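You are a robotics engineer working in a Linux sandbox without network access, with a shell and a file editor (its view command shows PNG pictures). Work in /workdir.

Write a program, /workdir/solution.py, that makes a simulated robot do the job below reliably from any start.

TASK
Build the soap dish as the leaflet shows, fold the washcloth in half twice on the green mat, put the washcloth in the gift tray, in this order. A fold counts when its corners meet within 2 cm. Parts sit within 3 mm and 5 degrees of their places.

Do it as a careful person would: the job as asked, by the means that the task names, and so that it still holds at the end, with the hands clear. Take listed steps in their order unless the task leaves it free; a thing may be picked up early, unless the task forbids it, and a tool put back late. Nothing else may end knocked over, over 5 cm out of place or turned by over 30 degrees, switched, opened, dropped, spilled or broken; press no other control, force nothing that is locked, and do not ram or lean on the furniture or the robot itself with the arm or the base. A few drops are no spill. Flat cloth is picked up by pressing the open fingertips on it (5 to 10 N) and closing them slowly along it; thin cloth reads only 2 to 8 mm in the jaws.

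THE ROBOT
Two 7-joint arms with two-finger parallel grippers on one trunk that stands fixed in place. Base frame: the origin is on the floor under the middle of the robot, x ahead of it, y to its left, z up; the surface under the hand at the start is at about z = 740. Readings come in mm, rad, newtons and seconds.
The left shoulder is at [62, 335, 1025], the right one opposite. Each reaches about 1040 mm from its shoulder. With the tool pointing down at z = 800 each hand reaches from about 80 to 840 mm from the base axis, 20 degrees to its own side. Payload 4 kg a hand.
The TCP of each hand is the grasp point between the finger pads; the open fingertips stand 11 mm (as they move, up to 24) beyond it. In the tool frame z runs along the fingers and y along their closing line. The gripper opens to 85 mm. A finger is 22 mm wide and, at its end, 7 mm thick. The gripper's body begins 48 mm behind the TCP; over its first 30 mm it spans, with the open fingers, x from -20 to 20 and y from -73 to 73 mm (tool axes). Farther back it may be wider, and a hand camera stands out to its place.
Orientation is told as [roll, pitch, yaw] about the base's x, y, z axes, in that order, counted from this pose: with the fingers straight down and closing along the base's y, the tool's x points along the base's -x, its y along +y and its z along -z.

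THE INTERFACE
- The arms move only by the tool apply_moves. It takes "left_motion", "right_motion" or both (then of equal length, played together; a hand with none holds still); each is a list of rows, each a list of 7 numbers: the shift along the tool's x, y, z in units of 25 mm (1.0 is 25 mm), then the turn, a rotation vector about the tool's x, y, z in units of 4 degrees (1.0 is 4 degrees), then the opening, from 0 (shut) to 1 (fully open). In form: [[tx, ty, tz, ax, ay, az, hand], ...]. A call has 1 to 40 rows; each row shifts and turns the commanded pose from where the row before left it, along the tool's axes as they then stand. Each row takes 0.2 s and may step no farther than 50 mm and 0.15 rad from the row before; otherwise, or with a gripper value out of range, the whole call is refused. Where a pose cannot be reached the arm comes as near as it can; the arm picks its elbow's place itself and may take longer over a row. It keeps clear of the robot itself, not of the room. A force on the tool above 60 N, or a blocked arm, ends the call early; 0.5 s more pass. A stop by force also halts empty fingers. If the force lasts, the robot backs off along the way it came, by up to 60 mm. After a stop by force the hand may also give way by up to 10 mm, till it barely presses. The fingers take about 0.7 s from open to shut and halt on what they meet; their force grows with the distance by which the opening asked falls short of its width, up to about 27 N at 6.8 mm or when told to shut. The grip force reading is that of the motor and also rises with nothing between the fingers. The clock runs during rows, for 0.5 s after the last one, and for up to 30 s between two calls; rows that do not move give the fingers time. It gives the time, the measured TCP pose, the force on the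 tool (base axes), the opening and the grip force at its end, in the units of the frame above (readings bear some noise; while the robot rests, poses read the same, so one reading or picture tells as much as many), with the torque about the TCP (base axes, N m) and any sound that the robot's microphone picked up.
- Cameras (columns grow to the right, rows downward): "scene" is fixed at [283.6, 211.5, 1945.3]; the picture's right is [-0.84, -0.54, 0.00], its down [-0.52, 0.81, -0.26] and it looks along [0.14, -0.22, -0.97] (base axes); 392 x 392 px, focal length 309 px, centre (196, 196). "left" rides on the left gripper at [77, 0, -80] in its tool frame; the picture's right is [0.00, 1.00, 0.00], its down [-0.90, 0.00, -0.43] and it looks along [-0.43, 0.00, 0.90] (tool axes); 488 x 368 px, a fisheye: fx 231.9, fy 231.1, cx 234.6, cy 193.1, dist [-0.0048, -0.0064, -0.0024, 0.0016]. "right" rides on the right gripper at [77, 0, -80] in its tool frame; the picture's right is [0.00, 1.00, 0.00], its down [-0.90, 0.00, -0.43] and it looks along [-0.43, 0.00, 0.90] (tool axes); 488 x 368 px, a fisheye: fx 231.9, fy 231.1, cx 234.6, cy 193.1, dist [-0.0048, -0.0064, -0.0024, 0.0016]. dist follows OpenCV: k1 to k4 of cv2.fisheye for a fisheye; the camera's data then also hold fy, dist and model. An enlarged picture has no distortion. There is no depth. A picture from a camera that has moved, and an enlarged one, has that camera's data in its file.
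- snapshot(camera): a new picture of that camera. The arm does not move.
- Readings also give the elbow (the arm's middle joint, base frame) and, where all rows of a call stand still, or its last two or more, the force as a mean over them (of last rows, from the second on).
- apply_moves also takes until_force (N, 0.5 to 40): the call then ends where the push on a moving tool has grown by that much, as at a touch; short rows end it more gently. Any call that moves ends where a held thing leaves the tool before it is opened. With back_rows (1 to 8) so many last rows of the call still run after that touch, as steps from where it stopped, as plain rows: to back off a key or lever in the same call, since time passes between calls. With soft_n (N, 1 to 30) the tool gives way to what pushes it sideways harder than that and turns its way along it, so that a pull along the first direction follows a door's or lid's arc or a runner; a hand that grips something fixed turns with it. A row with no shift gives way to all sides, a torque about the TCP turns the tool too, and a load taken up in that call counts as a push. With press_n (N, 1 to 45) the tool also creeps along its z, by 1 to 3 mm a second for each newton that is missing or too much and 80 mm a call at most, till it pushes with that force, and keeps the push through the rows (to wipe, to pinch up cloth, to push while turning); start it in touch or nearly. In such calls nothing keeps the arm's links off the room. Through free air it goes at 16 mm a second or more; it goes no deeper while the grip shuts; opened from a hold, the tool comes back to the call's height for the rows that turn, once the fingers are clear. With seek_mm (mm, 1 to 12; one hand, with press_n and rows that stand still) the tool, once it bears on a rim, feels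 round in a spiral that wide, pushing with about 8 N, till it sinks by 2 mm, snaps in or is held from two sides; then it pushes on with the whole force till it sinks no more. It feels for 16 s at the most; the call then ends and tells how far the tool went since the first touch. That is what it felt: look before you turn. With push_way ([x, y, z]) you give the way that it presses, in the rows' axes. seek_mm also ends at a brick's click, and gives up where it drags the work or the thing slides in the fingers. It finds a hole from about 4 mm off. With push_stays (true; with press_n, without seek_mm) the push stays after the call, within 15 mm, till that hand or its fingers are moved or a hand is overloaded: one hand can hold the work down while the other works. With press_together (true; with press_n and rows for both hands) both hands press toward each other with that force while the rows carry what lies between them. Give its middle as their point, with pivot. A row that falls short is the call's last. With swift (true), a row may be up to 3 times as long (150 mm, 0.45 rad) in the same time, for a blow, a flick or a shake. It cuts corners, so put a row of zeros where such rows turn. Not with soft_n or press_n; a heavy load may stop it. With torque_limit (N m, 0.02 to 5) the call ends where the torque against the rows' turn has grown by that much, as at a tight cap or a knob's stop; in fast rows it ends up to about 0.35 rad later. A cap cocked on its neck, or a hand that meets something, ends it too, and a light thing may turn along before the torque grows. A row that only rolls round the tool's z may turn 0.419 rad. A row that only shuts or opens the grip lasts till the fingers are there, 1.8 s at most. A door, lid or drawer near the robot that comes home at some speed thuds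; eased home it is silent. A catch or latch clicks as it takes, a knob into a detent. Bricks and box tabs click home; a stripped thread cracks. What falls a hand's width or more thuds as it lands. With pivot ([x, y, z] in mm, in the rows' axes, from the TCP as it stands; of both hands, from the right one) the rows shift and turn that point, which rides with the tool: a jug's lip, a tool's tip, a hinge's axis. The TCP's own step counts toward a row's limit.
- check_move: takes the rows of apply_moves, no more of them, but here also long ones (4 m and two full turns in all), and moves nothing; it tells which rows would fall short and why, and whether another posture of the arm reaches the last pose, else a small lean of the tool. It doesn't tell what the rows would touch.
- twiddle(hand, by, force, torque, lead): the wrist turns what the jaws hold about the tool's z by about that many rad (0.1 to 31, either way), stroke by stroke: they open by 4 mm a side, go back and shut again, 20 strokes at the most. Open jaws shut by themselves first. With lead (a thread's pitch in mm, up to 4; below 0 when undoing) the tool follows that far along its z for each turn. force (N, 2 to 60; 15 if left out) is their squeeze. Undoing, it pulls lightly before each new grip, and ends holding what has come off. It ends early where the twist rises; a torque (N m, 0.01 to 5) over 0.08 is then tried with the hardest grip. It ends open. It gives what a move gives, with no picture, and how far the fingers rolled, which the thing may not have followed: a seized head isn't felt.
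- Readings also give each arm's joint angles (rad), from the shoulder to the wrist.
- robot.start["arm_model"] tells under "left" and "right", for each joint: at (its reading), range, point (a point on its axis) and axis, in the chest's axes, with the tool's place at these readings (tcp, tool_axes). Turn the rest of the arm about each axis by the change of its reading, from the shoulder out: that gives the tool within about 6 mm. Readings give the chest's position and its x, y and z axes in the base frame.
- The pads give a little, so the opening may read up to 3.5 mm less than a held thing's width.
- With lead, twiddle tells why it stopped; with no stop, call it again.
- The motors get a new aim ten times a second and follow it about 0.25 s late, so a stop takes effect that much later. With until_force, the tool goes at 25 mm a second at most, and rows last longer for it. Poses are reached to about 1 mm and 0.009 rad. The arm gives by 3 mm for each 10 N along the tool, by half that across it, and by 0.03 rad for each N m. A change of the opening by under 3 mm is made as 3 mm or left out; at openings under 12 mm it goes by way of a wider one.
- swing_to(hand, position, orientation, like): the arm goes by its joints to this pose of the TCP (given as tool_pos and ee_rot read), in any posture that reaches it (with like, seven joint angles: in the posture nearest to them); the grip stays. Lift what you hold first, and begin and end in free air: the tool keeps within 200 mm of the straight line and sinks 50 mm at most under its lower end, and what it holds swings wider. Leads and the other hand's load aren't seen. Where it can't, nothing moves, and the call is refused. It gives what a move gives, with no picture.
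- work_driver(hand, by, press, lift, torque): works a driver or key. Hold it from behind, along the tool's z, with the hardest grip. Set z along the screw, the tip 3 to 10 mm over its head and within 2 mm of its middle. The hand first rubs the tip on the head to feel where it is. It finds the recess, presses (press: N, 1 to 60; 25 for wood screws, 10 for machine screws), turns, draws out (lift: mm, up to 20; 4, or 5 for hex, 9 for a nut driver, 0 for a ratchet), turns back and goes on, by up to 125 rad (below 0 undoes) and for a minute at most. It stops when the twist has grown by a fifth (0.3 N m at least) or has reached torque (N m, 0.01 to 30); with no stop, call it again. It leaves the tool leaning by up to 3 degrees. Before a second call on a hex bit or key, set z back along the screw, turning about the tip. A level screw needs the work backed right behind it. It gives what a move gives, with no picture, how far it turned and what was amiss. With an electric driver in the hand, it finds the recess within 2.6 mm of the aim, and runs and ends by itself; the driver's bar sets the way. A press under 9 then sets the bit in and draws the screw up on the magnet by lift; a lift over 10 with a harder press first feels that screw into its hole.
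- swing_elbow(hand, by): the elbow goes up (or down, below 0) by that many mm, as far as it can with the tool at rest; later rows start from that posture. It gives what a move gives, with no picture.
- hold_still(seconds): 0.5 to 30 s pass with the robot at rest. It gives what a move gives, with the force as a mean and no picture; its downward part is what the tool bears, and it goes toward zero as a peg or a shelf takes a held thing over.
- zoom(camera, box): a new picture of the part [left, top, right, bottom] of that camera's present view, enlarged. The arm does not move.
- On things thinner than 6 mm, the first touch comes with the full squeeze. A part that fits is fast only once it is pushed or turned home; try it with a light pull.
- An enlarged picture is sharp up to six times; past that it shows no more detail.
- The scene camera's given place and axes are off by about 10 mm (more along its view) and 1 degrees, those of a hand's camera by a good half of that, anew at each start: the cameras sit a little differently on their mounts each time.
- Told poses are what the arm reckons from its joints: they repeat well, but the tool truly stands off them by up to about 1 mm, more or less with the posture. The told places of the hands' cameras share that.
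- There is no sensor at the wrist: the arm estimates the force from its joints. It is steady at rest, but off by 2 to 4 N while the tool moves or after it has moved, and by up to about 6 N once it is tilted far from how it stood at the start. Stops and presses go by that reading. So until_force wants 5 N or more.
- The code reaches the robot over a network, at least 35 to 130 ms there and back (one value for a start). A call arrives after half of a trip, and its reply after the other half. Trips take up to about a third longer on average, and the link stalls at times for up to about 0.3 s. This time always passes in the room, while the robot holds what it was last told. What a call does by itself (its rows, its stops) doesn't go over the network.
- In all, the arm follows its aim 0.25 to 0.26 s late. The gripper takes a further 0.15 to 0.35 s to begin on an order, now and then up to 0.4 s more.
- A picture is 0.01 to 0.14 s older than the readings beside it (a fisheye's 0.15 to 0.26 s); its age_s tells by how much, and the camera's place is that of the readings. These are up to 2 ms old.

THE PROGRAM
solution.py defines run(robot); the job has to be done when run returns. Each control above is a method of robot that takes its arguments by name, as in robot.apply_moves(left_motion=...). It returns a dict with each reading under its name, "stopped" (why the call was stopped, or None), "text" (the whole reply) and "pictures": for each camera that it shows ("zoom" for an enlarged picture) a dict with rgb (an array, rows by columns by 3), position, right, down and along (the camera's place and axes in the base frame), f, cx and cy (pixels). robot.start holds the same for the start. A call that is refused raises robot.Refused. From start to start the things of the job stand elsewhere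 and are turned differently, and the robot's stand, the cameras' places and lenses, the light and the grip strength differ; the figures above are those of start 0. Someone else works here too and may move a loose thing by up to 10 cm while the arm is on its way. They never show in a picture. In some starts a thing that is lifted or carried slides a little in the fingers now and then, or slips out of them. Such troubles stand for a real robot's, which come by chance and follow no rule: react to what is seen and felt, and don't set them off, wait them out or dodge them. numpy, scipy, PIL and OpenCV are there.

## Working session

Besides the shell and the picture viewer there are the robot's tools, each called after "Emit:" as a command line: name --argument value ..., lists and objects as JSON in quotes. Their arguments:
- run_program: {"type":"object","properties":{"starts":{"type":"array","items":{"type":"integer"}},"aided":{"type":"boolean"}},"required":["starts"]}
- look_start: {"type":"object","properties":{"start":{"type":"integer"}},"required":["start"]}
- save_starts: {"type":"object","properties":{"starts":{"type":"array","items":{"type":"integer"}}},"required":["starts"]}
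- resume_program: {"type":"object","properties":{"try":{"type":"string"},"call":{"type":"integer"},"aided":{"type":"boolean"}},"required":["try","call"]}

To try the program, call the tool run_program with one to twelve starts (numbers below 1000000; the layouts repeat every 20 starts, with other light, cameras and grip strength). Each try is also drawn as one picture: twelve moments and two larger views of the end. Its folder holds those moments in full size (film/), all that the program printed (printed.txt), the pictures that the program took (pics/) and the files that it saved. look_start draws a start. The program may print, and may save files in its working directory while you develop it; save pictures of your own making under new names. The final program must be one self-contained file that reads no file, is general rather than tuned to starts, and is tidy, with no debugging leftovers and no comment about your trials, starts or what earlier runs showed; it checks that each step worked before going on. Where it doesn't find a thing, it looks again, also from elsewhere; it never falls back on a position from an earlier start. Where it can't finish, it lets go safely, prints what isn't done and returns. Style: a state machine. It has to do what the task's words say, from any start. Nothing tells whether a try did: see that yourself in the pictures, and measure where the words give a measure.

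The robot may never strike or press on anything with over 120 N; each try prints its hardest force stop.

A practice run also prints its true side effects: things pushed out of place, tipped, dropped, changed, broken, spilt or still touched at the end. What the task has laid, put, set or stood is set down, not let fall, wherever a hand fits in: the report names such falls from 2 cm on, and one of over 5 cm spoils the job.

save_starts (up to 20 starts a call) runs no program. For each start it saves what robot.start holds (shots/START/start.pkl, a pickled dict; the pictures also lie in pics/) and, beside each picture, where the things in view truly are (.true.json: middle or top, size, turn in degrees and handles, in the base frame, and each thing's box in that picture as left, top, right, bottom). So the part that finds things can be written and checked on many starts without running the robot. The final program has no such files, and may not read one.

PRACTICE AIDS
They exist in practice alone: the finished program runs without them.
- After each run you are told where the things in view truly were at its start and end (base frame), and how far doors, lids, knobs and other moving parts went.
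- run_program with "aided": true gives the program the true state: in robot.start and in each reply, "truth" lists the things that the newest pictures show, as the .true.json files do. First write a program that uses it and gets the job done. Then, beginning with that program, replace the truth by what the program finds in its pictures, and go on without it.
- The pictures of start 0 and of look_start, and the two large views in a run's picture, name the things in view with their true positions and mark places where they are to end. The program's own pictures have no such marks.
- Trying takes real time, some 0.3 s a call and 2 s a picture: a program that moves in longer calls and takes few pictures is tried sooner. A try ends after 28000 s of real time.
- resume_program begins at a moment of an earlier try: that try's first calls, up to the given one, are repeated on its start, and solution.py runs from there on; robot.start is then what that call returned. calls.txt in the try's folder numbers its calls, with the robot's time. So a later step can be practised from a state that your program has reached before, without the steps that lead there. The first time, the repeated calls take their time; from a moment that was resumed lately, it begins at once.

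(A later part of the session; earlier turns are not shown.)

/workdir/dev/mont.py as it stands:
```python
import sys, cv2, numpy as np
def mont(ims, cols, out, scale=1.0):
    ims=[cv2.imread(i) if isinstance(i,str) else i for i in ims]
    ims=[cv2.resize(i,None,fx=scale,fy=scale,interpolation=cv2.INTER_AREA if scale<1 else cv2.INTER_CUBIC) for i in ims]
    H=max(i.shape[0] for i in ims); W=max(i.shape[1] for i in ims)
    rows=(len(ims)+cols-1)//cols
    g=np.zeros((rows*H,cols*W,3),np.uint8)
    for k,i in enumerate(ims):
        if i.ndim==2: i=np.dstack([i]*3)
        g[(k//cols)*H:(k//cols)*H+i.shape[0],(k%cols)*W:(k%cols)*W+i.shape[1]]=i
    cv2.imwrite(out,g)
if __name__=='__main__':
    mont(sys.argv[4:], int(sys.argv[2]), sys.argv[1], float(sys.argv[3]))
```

View /workdir/v/a.png

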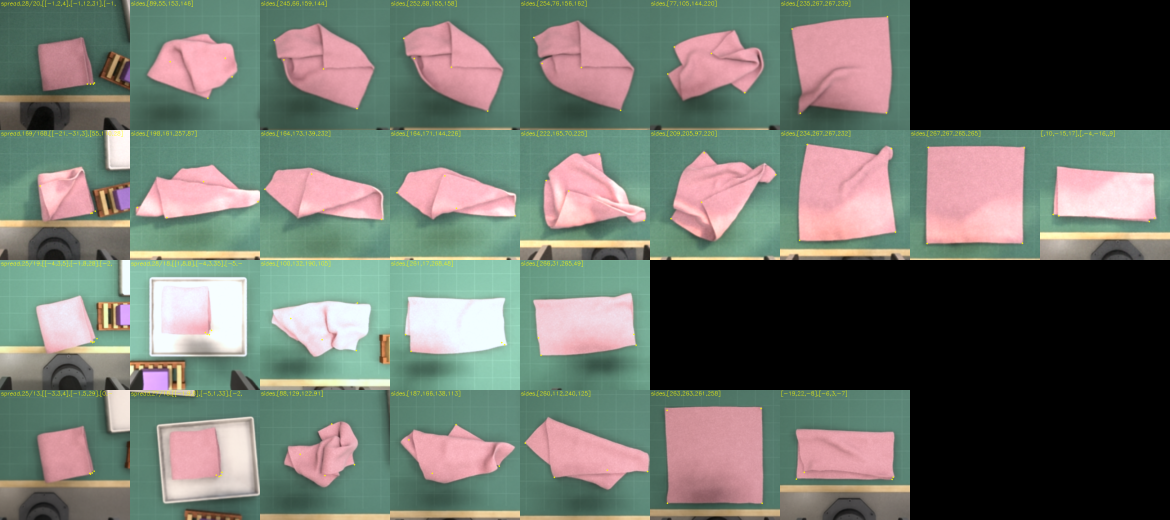

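```bash
cd /workdir; python3 dev/mont.py v/a.png 8 0.36 $(for s in 100 102 103 106 108 109 111 ; do for i in 5 6 7 8; do f=runs/050_start$s/c$i.png; [ -f $f ] && echo $f || echo dev/blank.png; done; done; for i in 6 7 8 9; do echo runs/051_start117/c$i.png; done); grep -v 'view\|patch' runs/051_start118/log.txt | sed 's/np.float64(\([-0-9.]*\))/\1/g' | tr -s ' ' | awk '/^grab_lump/{n++} n>=0 && n<4' | tail -52 | cut -c1-110 | tr '\n' '|'
```

```text
 frame [-0.3 0.2 -0. ] grade 1.00| seated? -13 [ 0.5 -0. -0. ] -0.003 0.89|find_parts 105.5| tray [-0.4 -0.1] grade 0.99 4|pick_part 107.8| close 1.00 [ 538.51 -418.78 752.68 0. -0.01 0.01] 9.0 (0, 12, 22, 7, 0, 0, 0)| take 0.4 12.0|set_slat 116.4| held [ 0.2 -0.3 0. ] 0.82| frame [ 0. 0.1 -0.1] grade 0.94| correction [ -0.36 1.11 -26.54 0. 0.01 0. ]| short by [0.1 0.3 0.5]|inspect_dish 123.8| frame [-0.1 1.7 -0.1] grade 1.00| seated? 13 [ 0. -0.2 -0. ] 0.006 0.75|find_parts 125.3| tray [ 0.3 -0.2] grade 0.97 3|pick_part 127.6| close 1.00 [ 537.69 -343.03 752.62 0. -0.01 0.01] 9.0 (0, 12, 22, 7, 0, 0, 0)| take -0.2 12.0|set_slat 136.2| held [-0.2 -0.3 -0. ] 0.86| frame [ 0.1 -0. -0. ] grade 0.95| correction [ 0.21 -0.59 -26.28 0. 0. 0. ]| short by [-0. -0.5 0.7]|inspect_dish 143.7| frame [ 0.2 -0.1 0.1] grade 1.00| seated? 39 [-0.1 -0.7 -0. ] 0.009 0.61|find_parts 145.5| tray [-0. 0.3] grade 0.98 2|pick_part 147.8| close 0.28 [ 602.26 -476.13 747.37 0. -0.06 -0.04] 6.0 (1.6, 67.0, 75.0, 7.0, 0.0, 0.0, 0.0)|grab_lump 152.2| lump [ 588.38 -480.23 760. 0. 0. 3.14] 14 (1.6, 67.0, 85.0, 7.0, 0.0, 0.0, 0.0) 748.0| take 9.6 85.2|inspect_dish 164.8| frame [ 0.5 -0.2 0. ] grade 1.00|find_parts 168.5| tray [ 0.2 -0.3] grade 0.99 2|pick_part 170.8| close 0.94 [ 594.8 -479.01 753.25 0. -0.02 0.01] 9.0 (0, 12, 17, 7, 0, 0, 0)| take 8.7 17.2|grab_lump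 178.5| lump [ 589.65 -480.5 760. 0. 0. 3.14] 14 (0, 14, 30, 7, 0, 0, 0) 766.0| take -0.3 0.0|inspect_dish 188.4| frame [-0.2 0.3 -0. ] grade 1.00|find_parts 191.0| tray [0.5 0.2] grade 0.96 2|pick_part 193.3| close 0.96 [ 594.83 -478.95 753.31 0. -0.02 0.01] 9.0 (0, 12, 17, 7, 14, 0, 0)| take 8.4 17.2|
```

View /workdir/v/a.png

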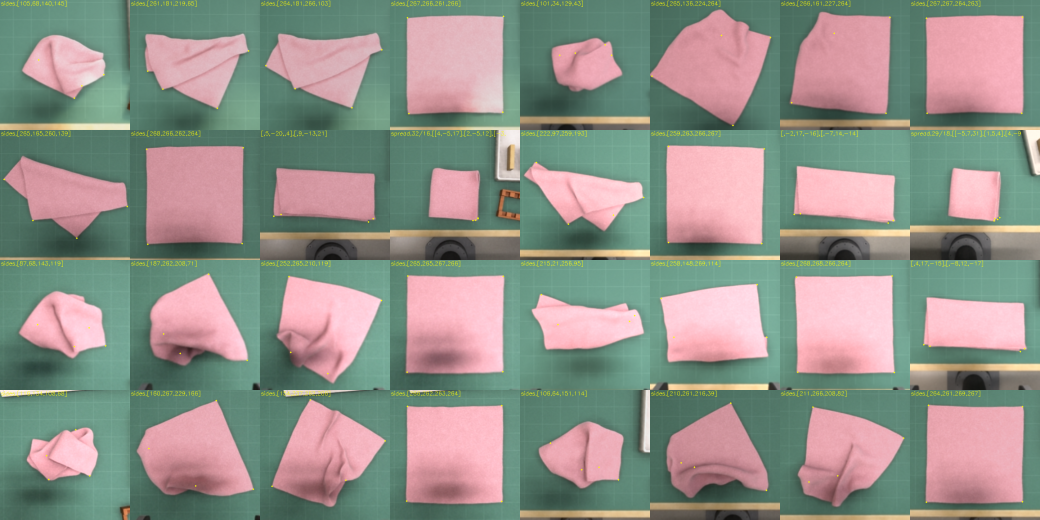

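```bash
cd /workdir; ls; ls src dev | head -100; wc -l src/*; ls runs | tail -15
```

```text
__pycache__
dev
pics
runs
shots
solution.py
src
src_bak_0910
src_bak_1250
src_bak_1405
src_bak_1450
start0
v
dev:
base.py
blank.png
build.sh
c1.py
c2.py
c3.py
c4.py
c5.py
c6.py
c7.py
c8.py
cl.sh
cm.sh
colstat.py
cz.py
e1.py
e2.py
e3.py
e4.py
e5.py
e6.py
f2.py
ff.sh
fitframe.py
fitframe2.py
fitframe3.py
fl.sh
fs.py
grid1.py
hm.py
hook.py
hv.py
lg.sh
m.sh
mont.py
off.py
p1.py
p2.py
pk.py
pk.sh
r.py
r2.py
sn.sh
st.py
stage.py
t1.py
t2.py
t3.py
t4.py
t5.py
tr.py
tt.py
v.py

src:
s10_head.py
s15_world.py
s20_vision.py
s25_plan.py
s27_shapes.py
s30_arms.py
s40_dish.py
s50_outline.py
s60_cloth.py
s90_job.py
   72 src/s10_head.py
   26 src/s15_world.py
  129 src/s20_vision.py
   89 src/s25_plan.py
  179 src/s27_shapes.py
  141 src/s30_arms.py
  375 src/s40_dish.py
  126 src/s50_outline.py
  412 src/s60_cloth.py
   83 src/s90_job.py
 1632 total
050_start109
050_start110
050_start111
051_start104
051_start110
051_start112
051_start113
051_start114
051_start115
051_start116
051_start117
051_start118
051_start119
051_start81
051_start87
```

```bash
cd /workdir; cat src/s10_head.py src/s15_world.py src/s20_vision.py
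```

```text
"""Builds the soap dish, folds the washcloth in half twice and lays it in the gift tray.

Lengths are mm and angles rad, in the robot's base frame.
A pose is [x, y, z, roll, pitch, yaw].
"""
import copy
import itertools
import math
from collections import namedtuple

import cv2
import numpy as np
from scipy import ndimage
from scipy.optimize import least_squares
from scipy.spatial.transform import Rotation

PI = math.pi


# ---------------------------------------------------------------- geometry

def pose(x, y, z, yaw=0.0, pitch=0.0, roll=0.0):
    return np.array([x, y, z, roll, pitch, yaw], float)


def raised(place, height):
    return place + pose(0, 0, height)


def axes_of(place):
    """The axes of a thing at this pose, as columns."""
    return Rotation.from_euler('xyz', place[3:]).as_matrix()


def tool_axes(place):
    """The axes of a tool at this pose, as columns."""
    return axes_of(place) * [-1, 1, -1]


def unit(angle):
    return np.array([math.cos(angle), math.sin(angle)])


def heading(vector):
    return math.atan2(vector[1], vector[0])


def wrap(angle, period=2 * PI):
    return (angle + period / 2) % period - period / 2


def turned(vector, angle):
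    c, s = unit(angle)
    return np.asarray(vector) @ np.array([[c, s], [-s, c]])


def length(vector):
    return np.linalg.norm(vector, axis=-1)


def placed(points, place):
    """Points given in a thing's own axes, in the base frame."""
    return points @ axes_of(place).T + place[:3]


def follow(place, start, end):
    """Where a pose goes that is fixed to a thing which moves from start to end."""
    turn = axes_of(end) @ axes_of(start).T
    roll, pitch, yaw = Rotation.from_matrix(turn @ axes_of(place)).as_euler('xyz')
    rough = place[5] + end[5] - start[5]
    return pose(*(end[:3] + turn @ (place[:3] - start[:3])), rough + wrap(yaw - rough), pitch, roll)


# ---------------------------------------------------------------- the robot and the table

HANDS = ('left', 'right')
SIDE = {'left': 1, 'right': -1}
SHOULDER = {hand: np.array([62.0, 335.0 * SIDE[hand], 1025.0]) for hand in HANDS}
ARM_FOLDED = 250.0              # shoulder to wrist, at the least
ARM_REACH = 712.0               # ... and at the most
HAND_LENGTH = 310.0             # wrist to TCP
FULL_WIDTH = 85.0
CAMERA = np.array([77.0, 0.0, -80.0])
CAMERA_AXES = np.array([[0.0, 1.0, 0.0], [-0.902, 0.0, -0.431], [-0.431, 0.0, 0.902]]).T

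MAT = 740.0
MAT_TINT = (-0.36, -0.13)
MAT_GRID = np.array([48.67, 50.53])


def tip_depth(width):
    """How far the fingertips stand beyond the TCP at this opening."""
    return 24.0 - 13.0 * (width / FULL_WIDTH) ** 2.5


class Trouble(Exception):
    """The job can't go on."""


# ---------------------------------------------------------------- pictures

def tints(rgb):
    """Redness and blueness against green; neither changes in shade."""
    logs = np.log(np.asarray(rgb, np.float32) + 3)
    return logs[..., 0] - logs[..., 1], logs[..., 2] - logs[..., 1]


def is_green(rgb):
    red, blue = tints(rgb)
    return (red < -0.15) & (blue < 0.1)


def is_brown(rgb):
    """The frame's colour, also where it is so bright that its red is clipped."""
    red, blue = tints(rgb)
    return (red > np.where(rgb[..., 0] > 200, 0.2, 0.26)) & (blue < -0.15)


def is_tan(rgb):
    red, blue = tints(rgb)
    return (red > -0.02) & (red < 0.28) & (red - blue > 0.26) & (blue < -0.15) & (rgb[..., 1] > 30)


def is_violet(rgb):
    red, blue = tints(rgb)
    return (red > 0.08) & (blue > 0.2)


def is_pink(rgb):
    red, blue = tints(rgb)
    return (red > 0.12) & (blue > -0.13) & (blue < 0.7 * red) & (rgb[..., 0] > 40)


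def is_glaring(rgb):
    """The cloth's colour where it is so bright that its red is clipped."""
    red, blue = tints(rgb)
    return (rgb[..., 1] > 175) & (red > -0.08) & (blue > -0.08)


def is_white(rgb):
    red, blue = tints(rgb)
    return (red > -0.12) & (red < 0.13) & (abs(blue + 0.04) < 0.14) & (rgb[..., 1] > 60)


def is_pale(rgb):
    """A slat's colour, also where it glares."""
    red, blue = tints(rgb)
    return is_tan(rgb) & ~is_brown(rgb) | (rgb[..., 1] > 190) & (red > -0.12) & (red < 0.2) & (blue < 0.1)


def is_part(rgb):
    return is_pale(rgb) | is_violet(rgb)


def is_goods(rgb):
    return is_tan(rgb) | is_violet(rgb) | is_pink(rgb)


def is_nothing(rgb):
    return np.zeros(rgb.shape[:-1], bool)


def rays_meet(boxes, eye, points):
    """Which rays from the eye through the points meet any of the boxes."""
    rays = (points - eye)[:, None, :]
    rays = np.where(abs(rays) < 1e-9, 1e-9, rays)
    first, second = (boxes[:, 0] - eye) / rays, (boxes[:, 1] - eye) / rays
    enter, leave = np.minimum(first, second).max(2), np.maximum(first, second).min(2)
    return ((enter < leave) & (leave > 0)).any(1)


class View:
    """An enlarged picture with its camera and the gripper before it.

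    mount is the camera's true shift and turn from its told place; gains undo its colour cast.
    """

    def __init__(self, picture, mount, gains, tool, width):
        self.tool, self.width = tool, width
        self.rgb = cv2.GaussianBlur(picture['rgb'].astype(np.float32), (0, 0), 0.6) * gains
        self.focal = picture['f']
        self.centre = np.array([picture['cx'], picture['cy']]) - 0.5
        self.told_eye = np.array(picture['position'], float)
        self.told_axes = np.column_stack([picture['right'], picture['down'], picture['along']])
        self.remount(mount)

    def remount(self, mount):
        self.eye = self.told_eye + self.told_axes @ mount[:3]
        self.axes = self.told_axes @ Rotation.from_rotvec(mount[3:]).as_matrix()

    def project(self, points):
        local = (points - self.eye) @ self.axes
        return self.centre + self.focal * local[..., :2] / np.maximum(local[..., 2:], 1.0)

    def shows(self, points):
        """Which points lie within the picture."""
        pixels = self.project(points)
        return ((pixels > 4) & (pixels < np.array(self.rgb.shape[1::-1]) - 5)).all(-1)

    def on_level(self, pixels, z):
        """Where the rays through these pixels meet the level z."""
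        rays = np.column_stack([(pixels - self.centre) / self.focal, np.ones(len(pixels))]) @ self.axes.T
        return self.eye + rays * (z - self.eye[2]) / rays[:, 2:]

    def behind_fingers(self, points):
        """Which points the camera's own gripper hides."""
        axes, inner, tip = tool_axes(self.tool), self.width / 2 - 0.3, tip_depth(self.width) + 2
        boxes = [[[-12.5, side * inner, -100], [12.5, side * (inner + 14), tip]] for side in (-1, 1)]
        boxes += [[[-20, side * (inner + 2), -100], [20, side * 80, tip - 35]] for side in (-1, 1)]
        boxes.append([[-40, -40, -150], [22, 40, -46]])
        return rays_meet(np.sort(boxes, axis=1), (self.eye - self.tool[:3]) @ axes, (points - self.tool[:3]) @ axes)

    def without(self, parts):
        """This view with the parts blanked out."""
        hidden = np.zeros(self.rgb.shape[:2], np.uint8)
        for shape, place in parts:
            corners = placed(shape.points + 1.5 * np.sign(shape.points), place)
            cv2.fillConvexPoly(hidden, cv2.convexHull(self.project(corners).round().astype(np.int32)), 1)
        view = copy.copy(self)
        view.rgb = np.where(hidden[..., None], np.float32('nan'), self.rgb)
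        return view

    def colours(self, pixels):
        """The colours at these pixels; black outside the picture."""
        grid = pixels.astype(np.float32)
        return cv2.remap(self.rgb, grid[..., 0], grid[..., 1], cv2.INTER_LINEAR)
```

```bash
cd /workdir; cat src/s25_plan.py src/s27_shapes.py src/s30_arms.py
```

```text
# ---------------------------------------------------------------- plans: pictures seen from straight above

class Plan:
    """A view redrawn as a square map of the level z; rows run along x and columns along y."""

    def __init__(self, view, centre, half, z, grain=1.0):
        self.grain = grain
        self.origin = np.asarray(centre[:2], float) - half
        steps = np.arange(round(2 * half / grain)) * grain
        self.xy = self.origin + np.stack(np.meshgrid(steps, steps, indexing='ij'), -1)
        self.pixels = view.project(np.dstack([self.xy, np.full(self.xy.shape[:2], z)]))
        self.rgb = view.colours(self.pixels)
        self.seen = np.pad(self.rgb[1:-1, 1:-1].any(2), 1)

    def disc(self, radius):
        size = 2 * round(radius / self.grain) + 1
        return cv2.getStructuringElement(cv2.MORPH_ELLIPSE, (size, size))

    def grown(self, mask, by):
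        change = cv2.dilate if by > 0 else cv2.erode
        return change(mask.astype(np.uint8), self.disc(abs(by))) > 0

    def patches(self, mask):
        """The connected patches of a mask, the largest first."""
        labels, count = ndimage.label(mask)
        return sorted((labels == label + 1 for label in range(count)), key=np.sum, reverse=True)


def tight_box(points):
    """The middle, the direction of the long sides, the length and the width of the least box round points."""
    middle, size, degrees = cv2.minAreaRect(points.astype(np.float32))
    return np.array(middle), math.radians(degrees) + PI / 2 * (size[0] < size[1]), max(size), min(size)


def near_edge(view):
    """Where the mat begins along x."""
    plan = Plan(view, view.eye, 320, MAT, 2.0)
    return plan.xy[plan.grown(is_green(plan.rgb), -4).sum(1) > 20, 0, 0].min() - 4


def grid_marks(view):
    """Pixels that lie on the mat's printed lines, and for each the axis that its line crosses."""
    plan = Plan(view, view.eye, 0.75 * (view.eye[2] - MAT), MAT, 0.5)
    bare = plan.grown(plan.grown(is_green(cv2.blur(plan.rgb, (5, 5))), 1), -7)
    shade = np.log(plan.rgb.sum(2) + 10)
    pixels, axes = [], []
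    for axis in range(2):
        ridge = -ndimage.gaussian_filter1d(ndimage.uniform_filter1d(shade, 50, 1 - axis), 2.0, axis, order=2)
        ridge *= ndimage.minimum_filter1d(bare, 50, 1 - axis)
        if not ridge.any():
            continue
        peaks = (ridge == ndimage.maximum_filter1d(ridge, 61, axis)) & (ridge > 2.5 * ridge[ridge != 0].std())
        peaks &= np.indices(peaks.shape)[1 - axis] % 30 == 0
        pixels.extend(plan.pixels[peaks])
        axes.extend([axis] * peaks.sum())
    return np.reshape(pixels, (-1, 2)), np.array(axes, int)


def fit_mount(views):
    """Finds how a camera sits on its hand from views of the mat's grid. Gives None if they don't tell."""
    marks = [grid_marks(view) for view in views]
    if min(np.bincount(axes, minlength=2).min() for _, axes in marks) < 8:
        return None

    def offsets(mount, origin):
        found = []
        for view, (pixels, axes) in zip(views, marks):
            view.remount(mount)
            across = view.on_level(pixels, MAT)[np.arange(len(axes)), axes]
            found.append(wrap(across - origin[axes], MAT_GRID[axes]))
        return np.concatenate(found)

    axes = np.concatenate([axes for _, axes in marks])
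    phases = np.exp(2j * PI * offsets(np.zeros(6), np.zeros(2)) / MAT_GRID[axes])
    origin = [np.angle(phases[axes == axis].sum()) / (2 * PI) * MAT_GRID[axis] for axis in range(2)]
    guess = np.r_[np.zeros(6), origin]
    for tolerance in (6.0, 2.0, 0.6):
        guess = least_squares(lambda x: np.r_[offsets(x[:6], x[6:]), x[:3] / 30, x[3:6] * 20], guess,
                              loss='cauchy', f_scale=tolerance, x_scale=[1, 1, 1, 0.005, 0.005, 0.005, 1, 1]).x
    print('mount', guess[:3].round(2), np.degrees(guess[3:6]).round(2), len(axes), np.median(abs(offsets(guess[:6], guess[6:]))).round(2))  #DEV
    return guess[:6] if np.median(abs(offsets(guess[:6], guess[6:]))) < 1.0 else None


def fit_gains(views):
    """The factors on red, green and blue that give the mat its plain colour."""
    red, blue = np.median(tints(np.concatenate([view.rgb[is_green(view.rgb)] for view in views])), axis=1)
    return np.exp([MAT_TINT[0] - red, 0, MAT_TINT[1] - blue]).astype(np.float32)


# ---------------------------------------------------------------- rigid things

class Shape:
    """A rigid thing made of boxes (pairs of opposite corners), with tests for three kinds of colour:
    its own, that of its background, and that of things which may cover it.
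    Its outline is trusted only above the height lowest.
    """

    def __init__(self, boxes, colour, backing, cover, spacing, lowest=-math.inf):
        self.boxes = np.sort(np.array(boxes, float), axis=1)
        self.colour, self.backing, self.cover = colour, backing, cover
        self.half, self.top = self.boxes[:, 1, :2].max(0), self.boxes[:, 1, 2].max()
        points, ways = [], []
        for box, axis in itertools.product(self.boxes, range(3)):
            count = math.ceil((box[1, axis] - box[0, axis]) / spacing)
            steps = box[0, axis] + (np.arange(count) + 0.5) / count * (box[1, axis] - box[0, axis])
            for one, other in itertools.product(box[:, (axis + 1) % 3], box[:, (axis + 2) % 3]):
                edge = np.column_stack([steps, np.full(count, one), np.full(count, other)])
                points.append(np.roll(edge, axis, axis=1))
                ways.append(np.tile(np.eye(3)[axis], (count, 1)))
        points, ways = np.concatenate(points), np.concatenate(ways)
        keep = points[:, 2] > lowest
        self.points, self.ways = points[keep], ways[keep]

    def outline(self, view, place):
        """Points of the outline that the view shows, and the outward ways there, in the shape's axes."""
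        eye = (view.eye - place[:3]) @ axes_of(place)
        outward = np.cross(self.ways, self.points - eye)
        outward /= length(outward)[:, None] + 1e-9
        before, after = (rays_meet(self.boxes, eye, self.points + step * outward) for step in (-0.2, 0.2))
        outward *= np.where(before, 1, -1)[:, None]
        points, outward = self.points[before != after], outward[before != after]
        beyond = placed(points + 1.5 * outward, place)
        shown = (rays_meet(self.boxes, eye, points - 1.5 * outward) & ~rays_meet(self.boxes, eye, points + 1.5 * outward)
                 & ~view.behind_fingers(beyond) & view.shows(beyond))
        return points[shown], outward[shown]

    def stencils(self, yaw, grain):
        """Filters that average a plan over the shape's footprint, turned by yaw, and over a band around it."""
        count = math.ceil((length(self.boxes[..., :2]).max() + 14) / grain)
        local = turned(np.stack(np.mgrid[-count:count + 1, -count:count + 1], -1) * grain, -yaw)[..., None, :]
        gap = np.maximum(self.boxes[:, 0, :2] - local, local - self.boxes[:, 1, :2]).max(-1).min(-1)
        return [(part / part.sum()).astype(np.float32) for part in (gap <= 0, (gap > 5) & (gap < 11))]

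    def candidates(self, view, centre, half, z):
        """Rough poses at the height z at which the view shows something like this shape, the likeliest first."""
        grain = 2.0 if self.boxes.max() < 100 else 4.0
        plan = Plan(view, centre, half, z + self.top, grain)
        blank = np.isnan(plan.rgb[..., 0])
        masks = [np.where(blank, 0.6, test(plan.rgb) | self.cover(plan.rgb)).astype(np.float32)
                 for test in (self.colour, self.backing)]
        yaws = np.arange(36) * PI / 36
        scores = np.array([sum(cv2.filter2D(mask, -1, stencil, borderType=cv2.BORDER_CONSTANT)
                               for mask, stencil in zip(masks, self.stencils(yaw, grain))) - 1 for yaw in yaws])
        best, found = cv2.GaussianBlur(scores.max(0), (0, 0), 0.8), []
        while best.max() > 0.45 and len(found) < 16:
            cell = np.unravel_index(best.argmax(), best.shape)
            found.append(pose(*plan.xy[cell], z, yaws[scores[:, cell[0], cell[1]].argmax()]))
            local = abs(turned(plan.xy - plan.xy[cell], -found[-1][5]))
            best[(local < self.half + [15, 7]).all(-1)] = 0
        return found

    def edges(self, view, place, reach):
        """Pairs the outline with the edges of the shape's colour that lie within reach of it.

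        Gives the points, their outward ways, the edges' pixels, the ways in the picture (a pixel's width
        long, in mm), and which points have an edge. Points under a cover are left out.
        """
        points, outward = self.outline(view, place)
        if len(points) < 12:
            return None
        pixels = view.project(placed(points, place))
        ways = view.project(placed(points + outward, place)) - pixels
        scale = length(ways)[:, None] + 1e-9
        ways /= scale
        margin = 3
        half = int(np.clip(reach * np.median(scale), 2, 60)) + margin
        steps = np.arange(-half, half + 1)
        middle = steps[margin:-margin]
        strips = view.colours(pixels[:, None] + steps[None, :, None] * ways[:, None])
        blank = ndimage.maximum_filter1d(np.isnan(strips[..., 0]), 2 * margin + 1)[:, margin:-margin]
        strips = np.nan_to_num(strips)
        tint = np.stack(tints(strips), -1)
        score = length(tint[:, 4:] - tint[:, :-4])[:, 1:-1] * (1 - 0.5 * abs(middle) / half)
        score *= self.colour(strips)[:, :-2 * margin] & self.backing(strips)[:, 2 * margin:] & ~blank
        best, found = score.argmax(1), score.max(1) > 0.08
        hues = strips[np.arange(len(points))[:, None], best[:, None] + np.arange(2 * margin + 1)]
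        hues -= hues.mean(-1, keepdims=True)
        contrast = hues[:, :1] - hues[:, -1:]
        share = ((hues - hues[:, -1:]) * contrast).sum(-1) / ((contrast ** 2).sum(-1) + 1e-9)
        offset = middle[best] - margin - 0.5 + np.clip(share, 0, 1).sum(1)
        bare = found | ~(self.cover(strips[:, half]) | blank[:, half - margin])
        return [part[bare] for part in (points, outward, pixels + offset[:, None] * ways, ways / scale, found)]

    def fit(self, view, guess, slack, reach, partly=False):
        """Moves a pose till the outline lies on the picture's edges; slack tells how far each part may be off.

        Gives the pose and a grade from 0 to 1: the share of the outline that matches, as a mean over its
        four sides or, if the shape is only partly in sight, over all that shows.
        """
        def misses(change):
            return ((view.project(placed(points, guess + change * slack)) - edges) * ways).sum(1)

        change = np.zeros(6)
        for span in (reach, reach, reach / 2, 2.0, 1.2):
            pairs = self.edges(view, guess + change * slack, span)
            if pairs is None or pairs[-1].sum() < 12:
                return guess, 0.0
            points, outward, edges, ways, found = pairs
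            tolerance = max(span / 2, 1.8 * np.median(length(ways)))
            for _ in range(5):
                miss = misses(change)
                slopes = np.column_stack([(misses(change + 1e-3 * step) - miss) / 1e-3 for step in np.eye(6)])
                weighted = slopes.T * found / (1 + (2 * miss / tolerance) ** 2)
                change -= np.linalg.solve(weighted @ slopes + np.eye(6), weighted @ miss + change)
        matched = found & (abs(misses(change)) < tolerance + 0.1)
        sides = np.round(np.arctan2(outward[:, 1], outward[:, 0]) / (PI / 2)) % 4
        shares = [matched[sides == side].mean() if (sides == side).sum() >= 5 else 0.0 for side in range(4)]
        return guess + change * slack, matched.mean() if partly else np.mean(shares)

    def find(self, view, yaw):
        """All poses at which the view shows this shape standing on the mat, turned end for end to lie near a yaw."""
        fits = [self.fit(view, guess, LYING, 8.0) for guess in self.candidates(view, view.eye, 330, MAT)]
        return [np.r_[place[:5], yaw + wrap(place[5] - yaw, PI)] for place, grade in fits if grade > GOOD_GRADE]


def block(size, colour, spacing, lowest=-math.inf):
    half = np.array(size) / 2
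    return Shape([[-half, half]], colour, lambda rgb: ~colour(rgb), is_nothing, spacing, lowest)


def frame_boxes():
    boxes = []
    for side in (-1, 1):
        boxes.append([[-81, side * 34.3, 0], [81, side * 39, 17]])
        boxes.append([[-81, side * 22.2, 0], [81, side * 34.3, POCKET_FLOOR]])
        boxes.append([[side * 69, -22.2, 0], [side * 79, 22.2, 8.8]])
        for start, end in zip([-81] + [u + 6.8 for u in POCKETS], [u - 6.8 for u in POCKETS] + [81]):
            boxes.append([[start, side * 22.2, POCKET_FLOOR], [end, side * 34.3, 17]])
    return boxes


POCKETS = (-65, -39, -13, 13, 39, 65)
POCKET_FLOOR = 10.0
TRAY_FLOOR = 745.0
FRAME = Shape(frame_boxes(), is_brown, is_green, is_part, 2.0, lowest=9.5)
TRAY = Shape([[[-134, -109, 0], [134, 109, 24]]], is_white, is_green, is_goods, 5.0, lowest=5)
SLAT = block((66.6, 11.8, 18), is_tan, 1.0)
SEATED_SLAT = block((66.6, 11.8, 18), is_pale, 1.0, lowest=0)
TOPPLED_SLAT = block((66.6, 17.8, 12), is_tan, 1.0)
SOAP = block((77.4, 51.4, 25), is_violet, 1.5)

GOOD_GRADE = 0.6
LYING = pose(20, 20, 0.2, 0.3)              # slack of a thing that lies flat at a known height
KNOWN = pose(0.3, 0.3, 0.2, 0.004)           # ... that has just been measured
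LOOSE = pose(20, 20, 4, 0.3, 0.1)           # ... that may lie on something
GRIPPED = pose(10, 10, 0.1, 0.01, 0.005)    # ... that sits in the fingers as it was taken
SLIPPED = pose(10, 10, 4, 0.01, 0.2)        # ... that has moved in them


Part = namedtuple('Part', 'shape place')


def best_fit(view, shapes, guess):
    """The part, of any of these shapes, that best matches a view near a guessed pose, and its grade."""
    fits = [(shape, *shape.fit(view, guess, LOOSE, 8.0)) for shape in shapes]
    return max(((Part(shape, place), grade * (place[2] - shape.top > MAT - 9)) for shape, place, grade in fits),
               key=lambda fit: fit[1])


def seat(frame, pocket):
    """The pose of a slat in this pocket of the frame."""
    return pose(*placed(np.array([pocket, 0, POCKET_FLOOR + SLAT.top]), frame), frame[5] + PI / 2)


def soap_seat(frame):
    return raised(frame, POCKET_FLOOR + 2 * SLAT.top + SOAP.top)


# ---------------------------------------------------------------- arms

READY = {'left': pose(430, 230, 1000, PI), 'right': pose(430, -330, 1000, PI)}
PARKED = {'left': pose(330, 400, 1000, PI), 'right': pose(330, -400, 1000, PI)}


def bearing(hand, point):
    return heading(np.asarray(point[:2]) - SHOULDER[hand][:2])


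def wrist_yaw(hand, point, yaw, period=PI):
    """Of the yaws that differ from this one by whole periods, the one in the middle of the wrist's range."""
    middle = bearing(hand, point) + PI
    return middle + wrap(yaw - middle, period)


def shortfall(hand, place):
    """How far the wrist would have to be beyond its reach, outward or inward, at this pose."""
    span = length(place[:3] - HAND_LENGTH * tool_axes(place)[:, 2] - SHOULDER[hand])
    return max(span - ARM_REACH, ARM_FOLDED - span, 0.0)


def lookout(point, height, yaw, pitch=0.2):
    """The pose that puts the hand's camera this high over a point of the mat."""
    place = pose(point[0], point[1], MAT + height, yaw, pitch)
    place[:3] -= tool_axes(place) @ CAMERA
    return place


def within_reach(hand, place):
    """This pose, pitched no more than the arm needs to reach it, or as helps most."""
    options = [place + pose(0, 0, 0, pitch=pitch) for pitch in sorted(np.arange(-11, 12) * 0.05, key=abs)]
    return min(options, key=lambda option: shortfall(hand, option))


class Arms:
    """Both arms with their grippers and cameras."""

    def __init__(self, robot):
        self.robot = robot
        self.reading = robot.hold_still(seconds=0.5)
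        self.asked = {hand: min(self.width(hand), FULL_WIDTH) for hand in HANDS}
        self.mount = {hand: np.zeros(6) for hand in HANDS}
        self.gains = {hand: np.ones(3, np.float32) for hand in HANDS}
        self.strained = set()
        self.lens = {hand: robot.snapshot(camera=hand)['pictures'][hand] for hand in HANDS}

    def width(self, hand):
        return self.reading[hand + '_width']

    def place(self, hand):
        """The measured pose, with a yaw that counts the wrist's whole turns."""
        point = self.reading[hand + '_tool_pos']
        roll, pitch, yaw = self.reading[hand + '_ee_rot']
        rough = PI + bearing(hand, point) - SIDE[hand] * self.reading[hand + '_joint angles'][6]
        return pose(*point, rough + wrap(yaw - rough), pitch, roll)

    def play(self, paths, **options):
        """Plays (pose, width) paths of equal length. Gives the reason if that was stopped."""
        for first in range(0, len(next(iter(paths.values()))), 40):
            motions = {}
            for hand, path in paths.items():
                before, rows = self.place(hand), []
                for place, width in path[first:first + 40]:
                    axes = tool_axes(before)
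                    shift = (place[:3] - before[:3]) @ axes / 25
                    turn = Rotation.from_matrix(axes.T @ tool_axes(place)).as_rotvec(degrees=True) / 4
                    rows.append([*shift.tolist(), *turn.tolist(), float(width) / FULL_WIDTH])
                    before, self.asked[hand] = place, width
                motions[hand + '_motion'] = rows
            self.reading = self.robot.apply_moves(**motions, **options)
            for line in self.reading['text'].split('\n'):  #DEV
                if any(w in line for w in ('reach', 'heard', 'sound', 'left the', 'blocked', 'above')): print('  !!', line[:170])  #DEV
            if self.reading['stopped']:
                return self.reading['stopped']
            misses = {hand: self.place(hand) - path[:first + 40][-1][0] for hand, path in paths.items()}
            if not options:
                self.strained |= {hand for hand, miss in misses.items() if length(miss[:3]) > 10 or length(miss[3:]) > 0.06}
                if any(length(m[:3]) > 10 or length(m[3:]) > 0.06 for m in misses.values()): print('  !! strained', misses)  #DEV
            if any(length(miss[:3]) > 15 for miss in misses.values()):
                return 'fell short'
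        return None

    def move(self, routes, width=None, step=40.0, rest=0, **options):
        """Takes each hand along straight lines through its poses, in step with the other hand."""
        paths = {hand: [] for hand in routes}
        starts = {hand: self.place(hand) for hand in routes}
        for goals in zip(*routes.values()):
            legs = {hand: goal - starts[hand] for hand, goal in zip(routes, goals)}
            count = math.ceil(max(max(length(leg[:3]) / step, length(leg[3:]) / 0.12, 1) for leg in legs.values()))
            for hand, leg in legs.items():
                opening = self.asked[hand] if width is None else width
                paths[hand] += [(starts[hand] + leg * (row + 1) / count, opening) for row in range(count)]
                starts[hand] = starts[hand] + leg
        return self.play({hand: path + path[-1:] * rest for hand, path in paths.items()}, **options)

    def go(self, hand, *goals, **options):
        return self.move({hand: goals}, **options)

    def travel(self, hand, goal, **options):
        """Goes to a pose, rising first if it lies higher and coming down last if it lies lower."""
        start = self.place(hand)
        climb = goal[2] - start[2]
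        corner = raised(start, min(climb, 40)) if climb > 0 else raised(goal, min(-climb, 40))
        return self.go(hand, corner, goal, **options)

    def grip(self, hand, *widths, **options):
        return self.play({hand: [(self.place(hand), width) for width in widths]}, **options)

    def swing(self, hand, goal):
        """Goes to a pose by the joints, ending with the elbow up and the wrist in the middle of its range."""
        for farther in (0, 100, 200):
            place = goal + pose(farther, 0, 0)
            try:
                self.reading = self.robot.swing_to(hand=hand, position=place[:3].tolist(),
                                                   orientation=place[3:].tolist(), like=[0, 0.4, 0, 1.5, 0, 1.2, 0])
                return
            except self.robot.Refused:
                self.go(hand, np.r_[place[:3], 0, 0, self.place(hand)[5]] + pose(100, 0, 0))

    def relax(self):
        """Lifts each arm that has fallen short of a pose, and gives it its plain posture again."""
        for hand in sorted(self.strained):
            place = self.place(hand)
            self.go(hand, raised(place, max(READY[hand][2] - 60 - place[2], 0)))
            self.swing(hand, PARKED[hand])
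        self.strained = set()

    def look(self, hand, point, radius):
        """An enlarged view of what lies within the radius of a point."""
        place, lens = self.place(hand), self.lens[hand]
        local = ((np.asarray(point[:3]) - place[:3]) @ tool_axes(place) - CAMERA) @ CAMERA_AXES
        off_axis = math.atan2(length(local[:2]), local[2])
        centre = [lens['cx'], lens['cy']] + lens['f'] * off_axis * unit(heading(local))
        half = min(lens['f'] * math.atan2(radius, length(local)), 170.0)
        centre = np.clip(centre, half + 8, np.array(lens['rgb'].shape[1::-1]) - half - 8)
        reply = self.robot.zoom(camera=hand, box=np.r_[centre - half, centre + half].tolist())
        self.truth = reply.get('truth')  #DEV
        return View(reply['pictures']['zoom'], self.mount[hand], self.gains[hand], place, self.width(hand))
```

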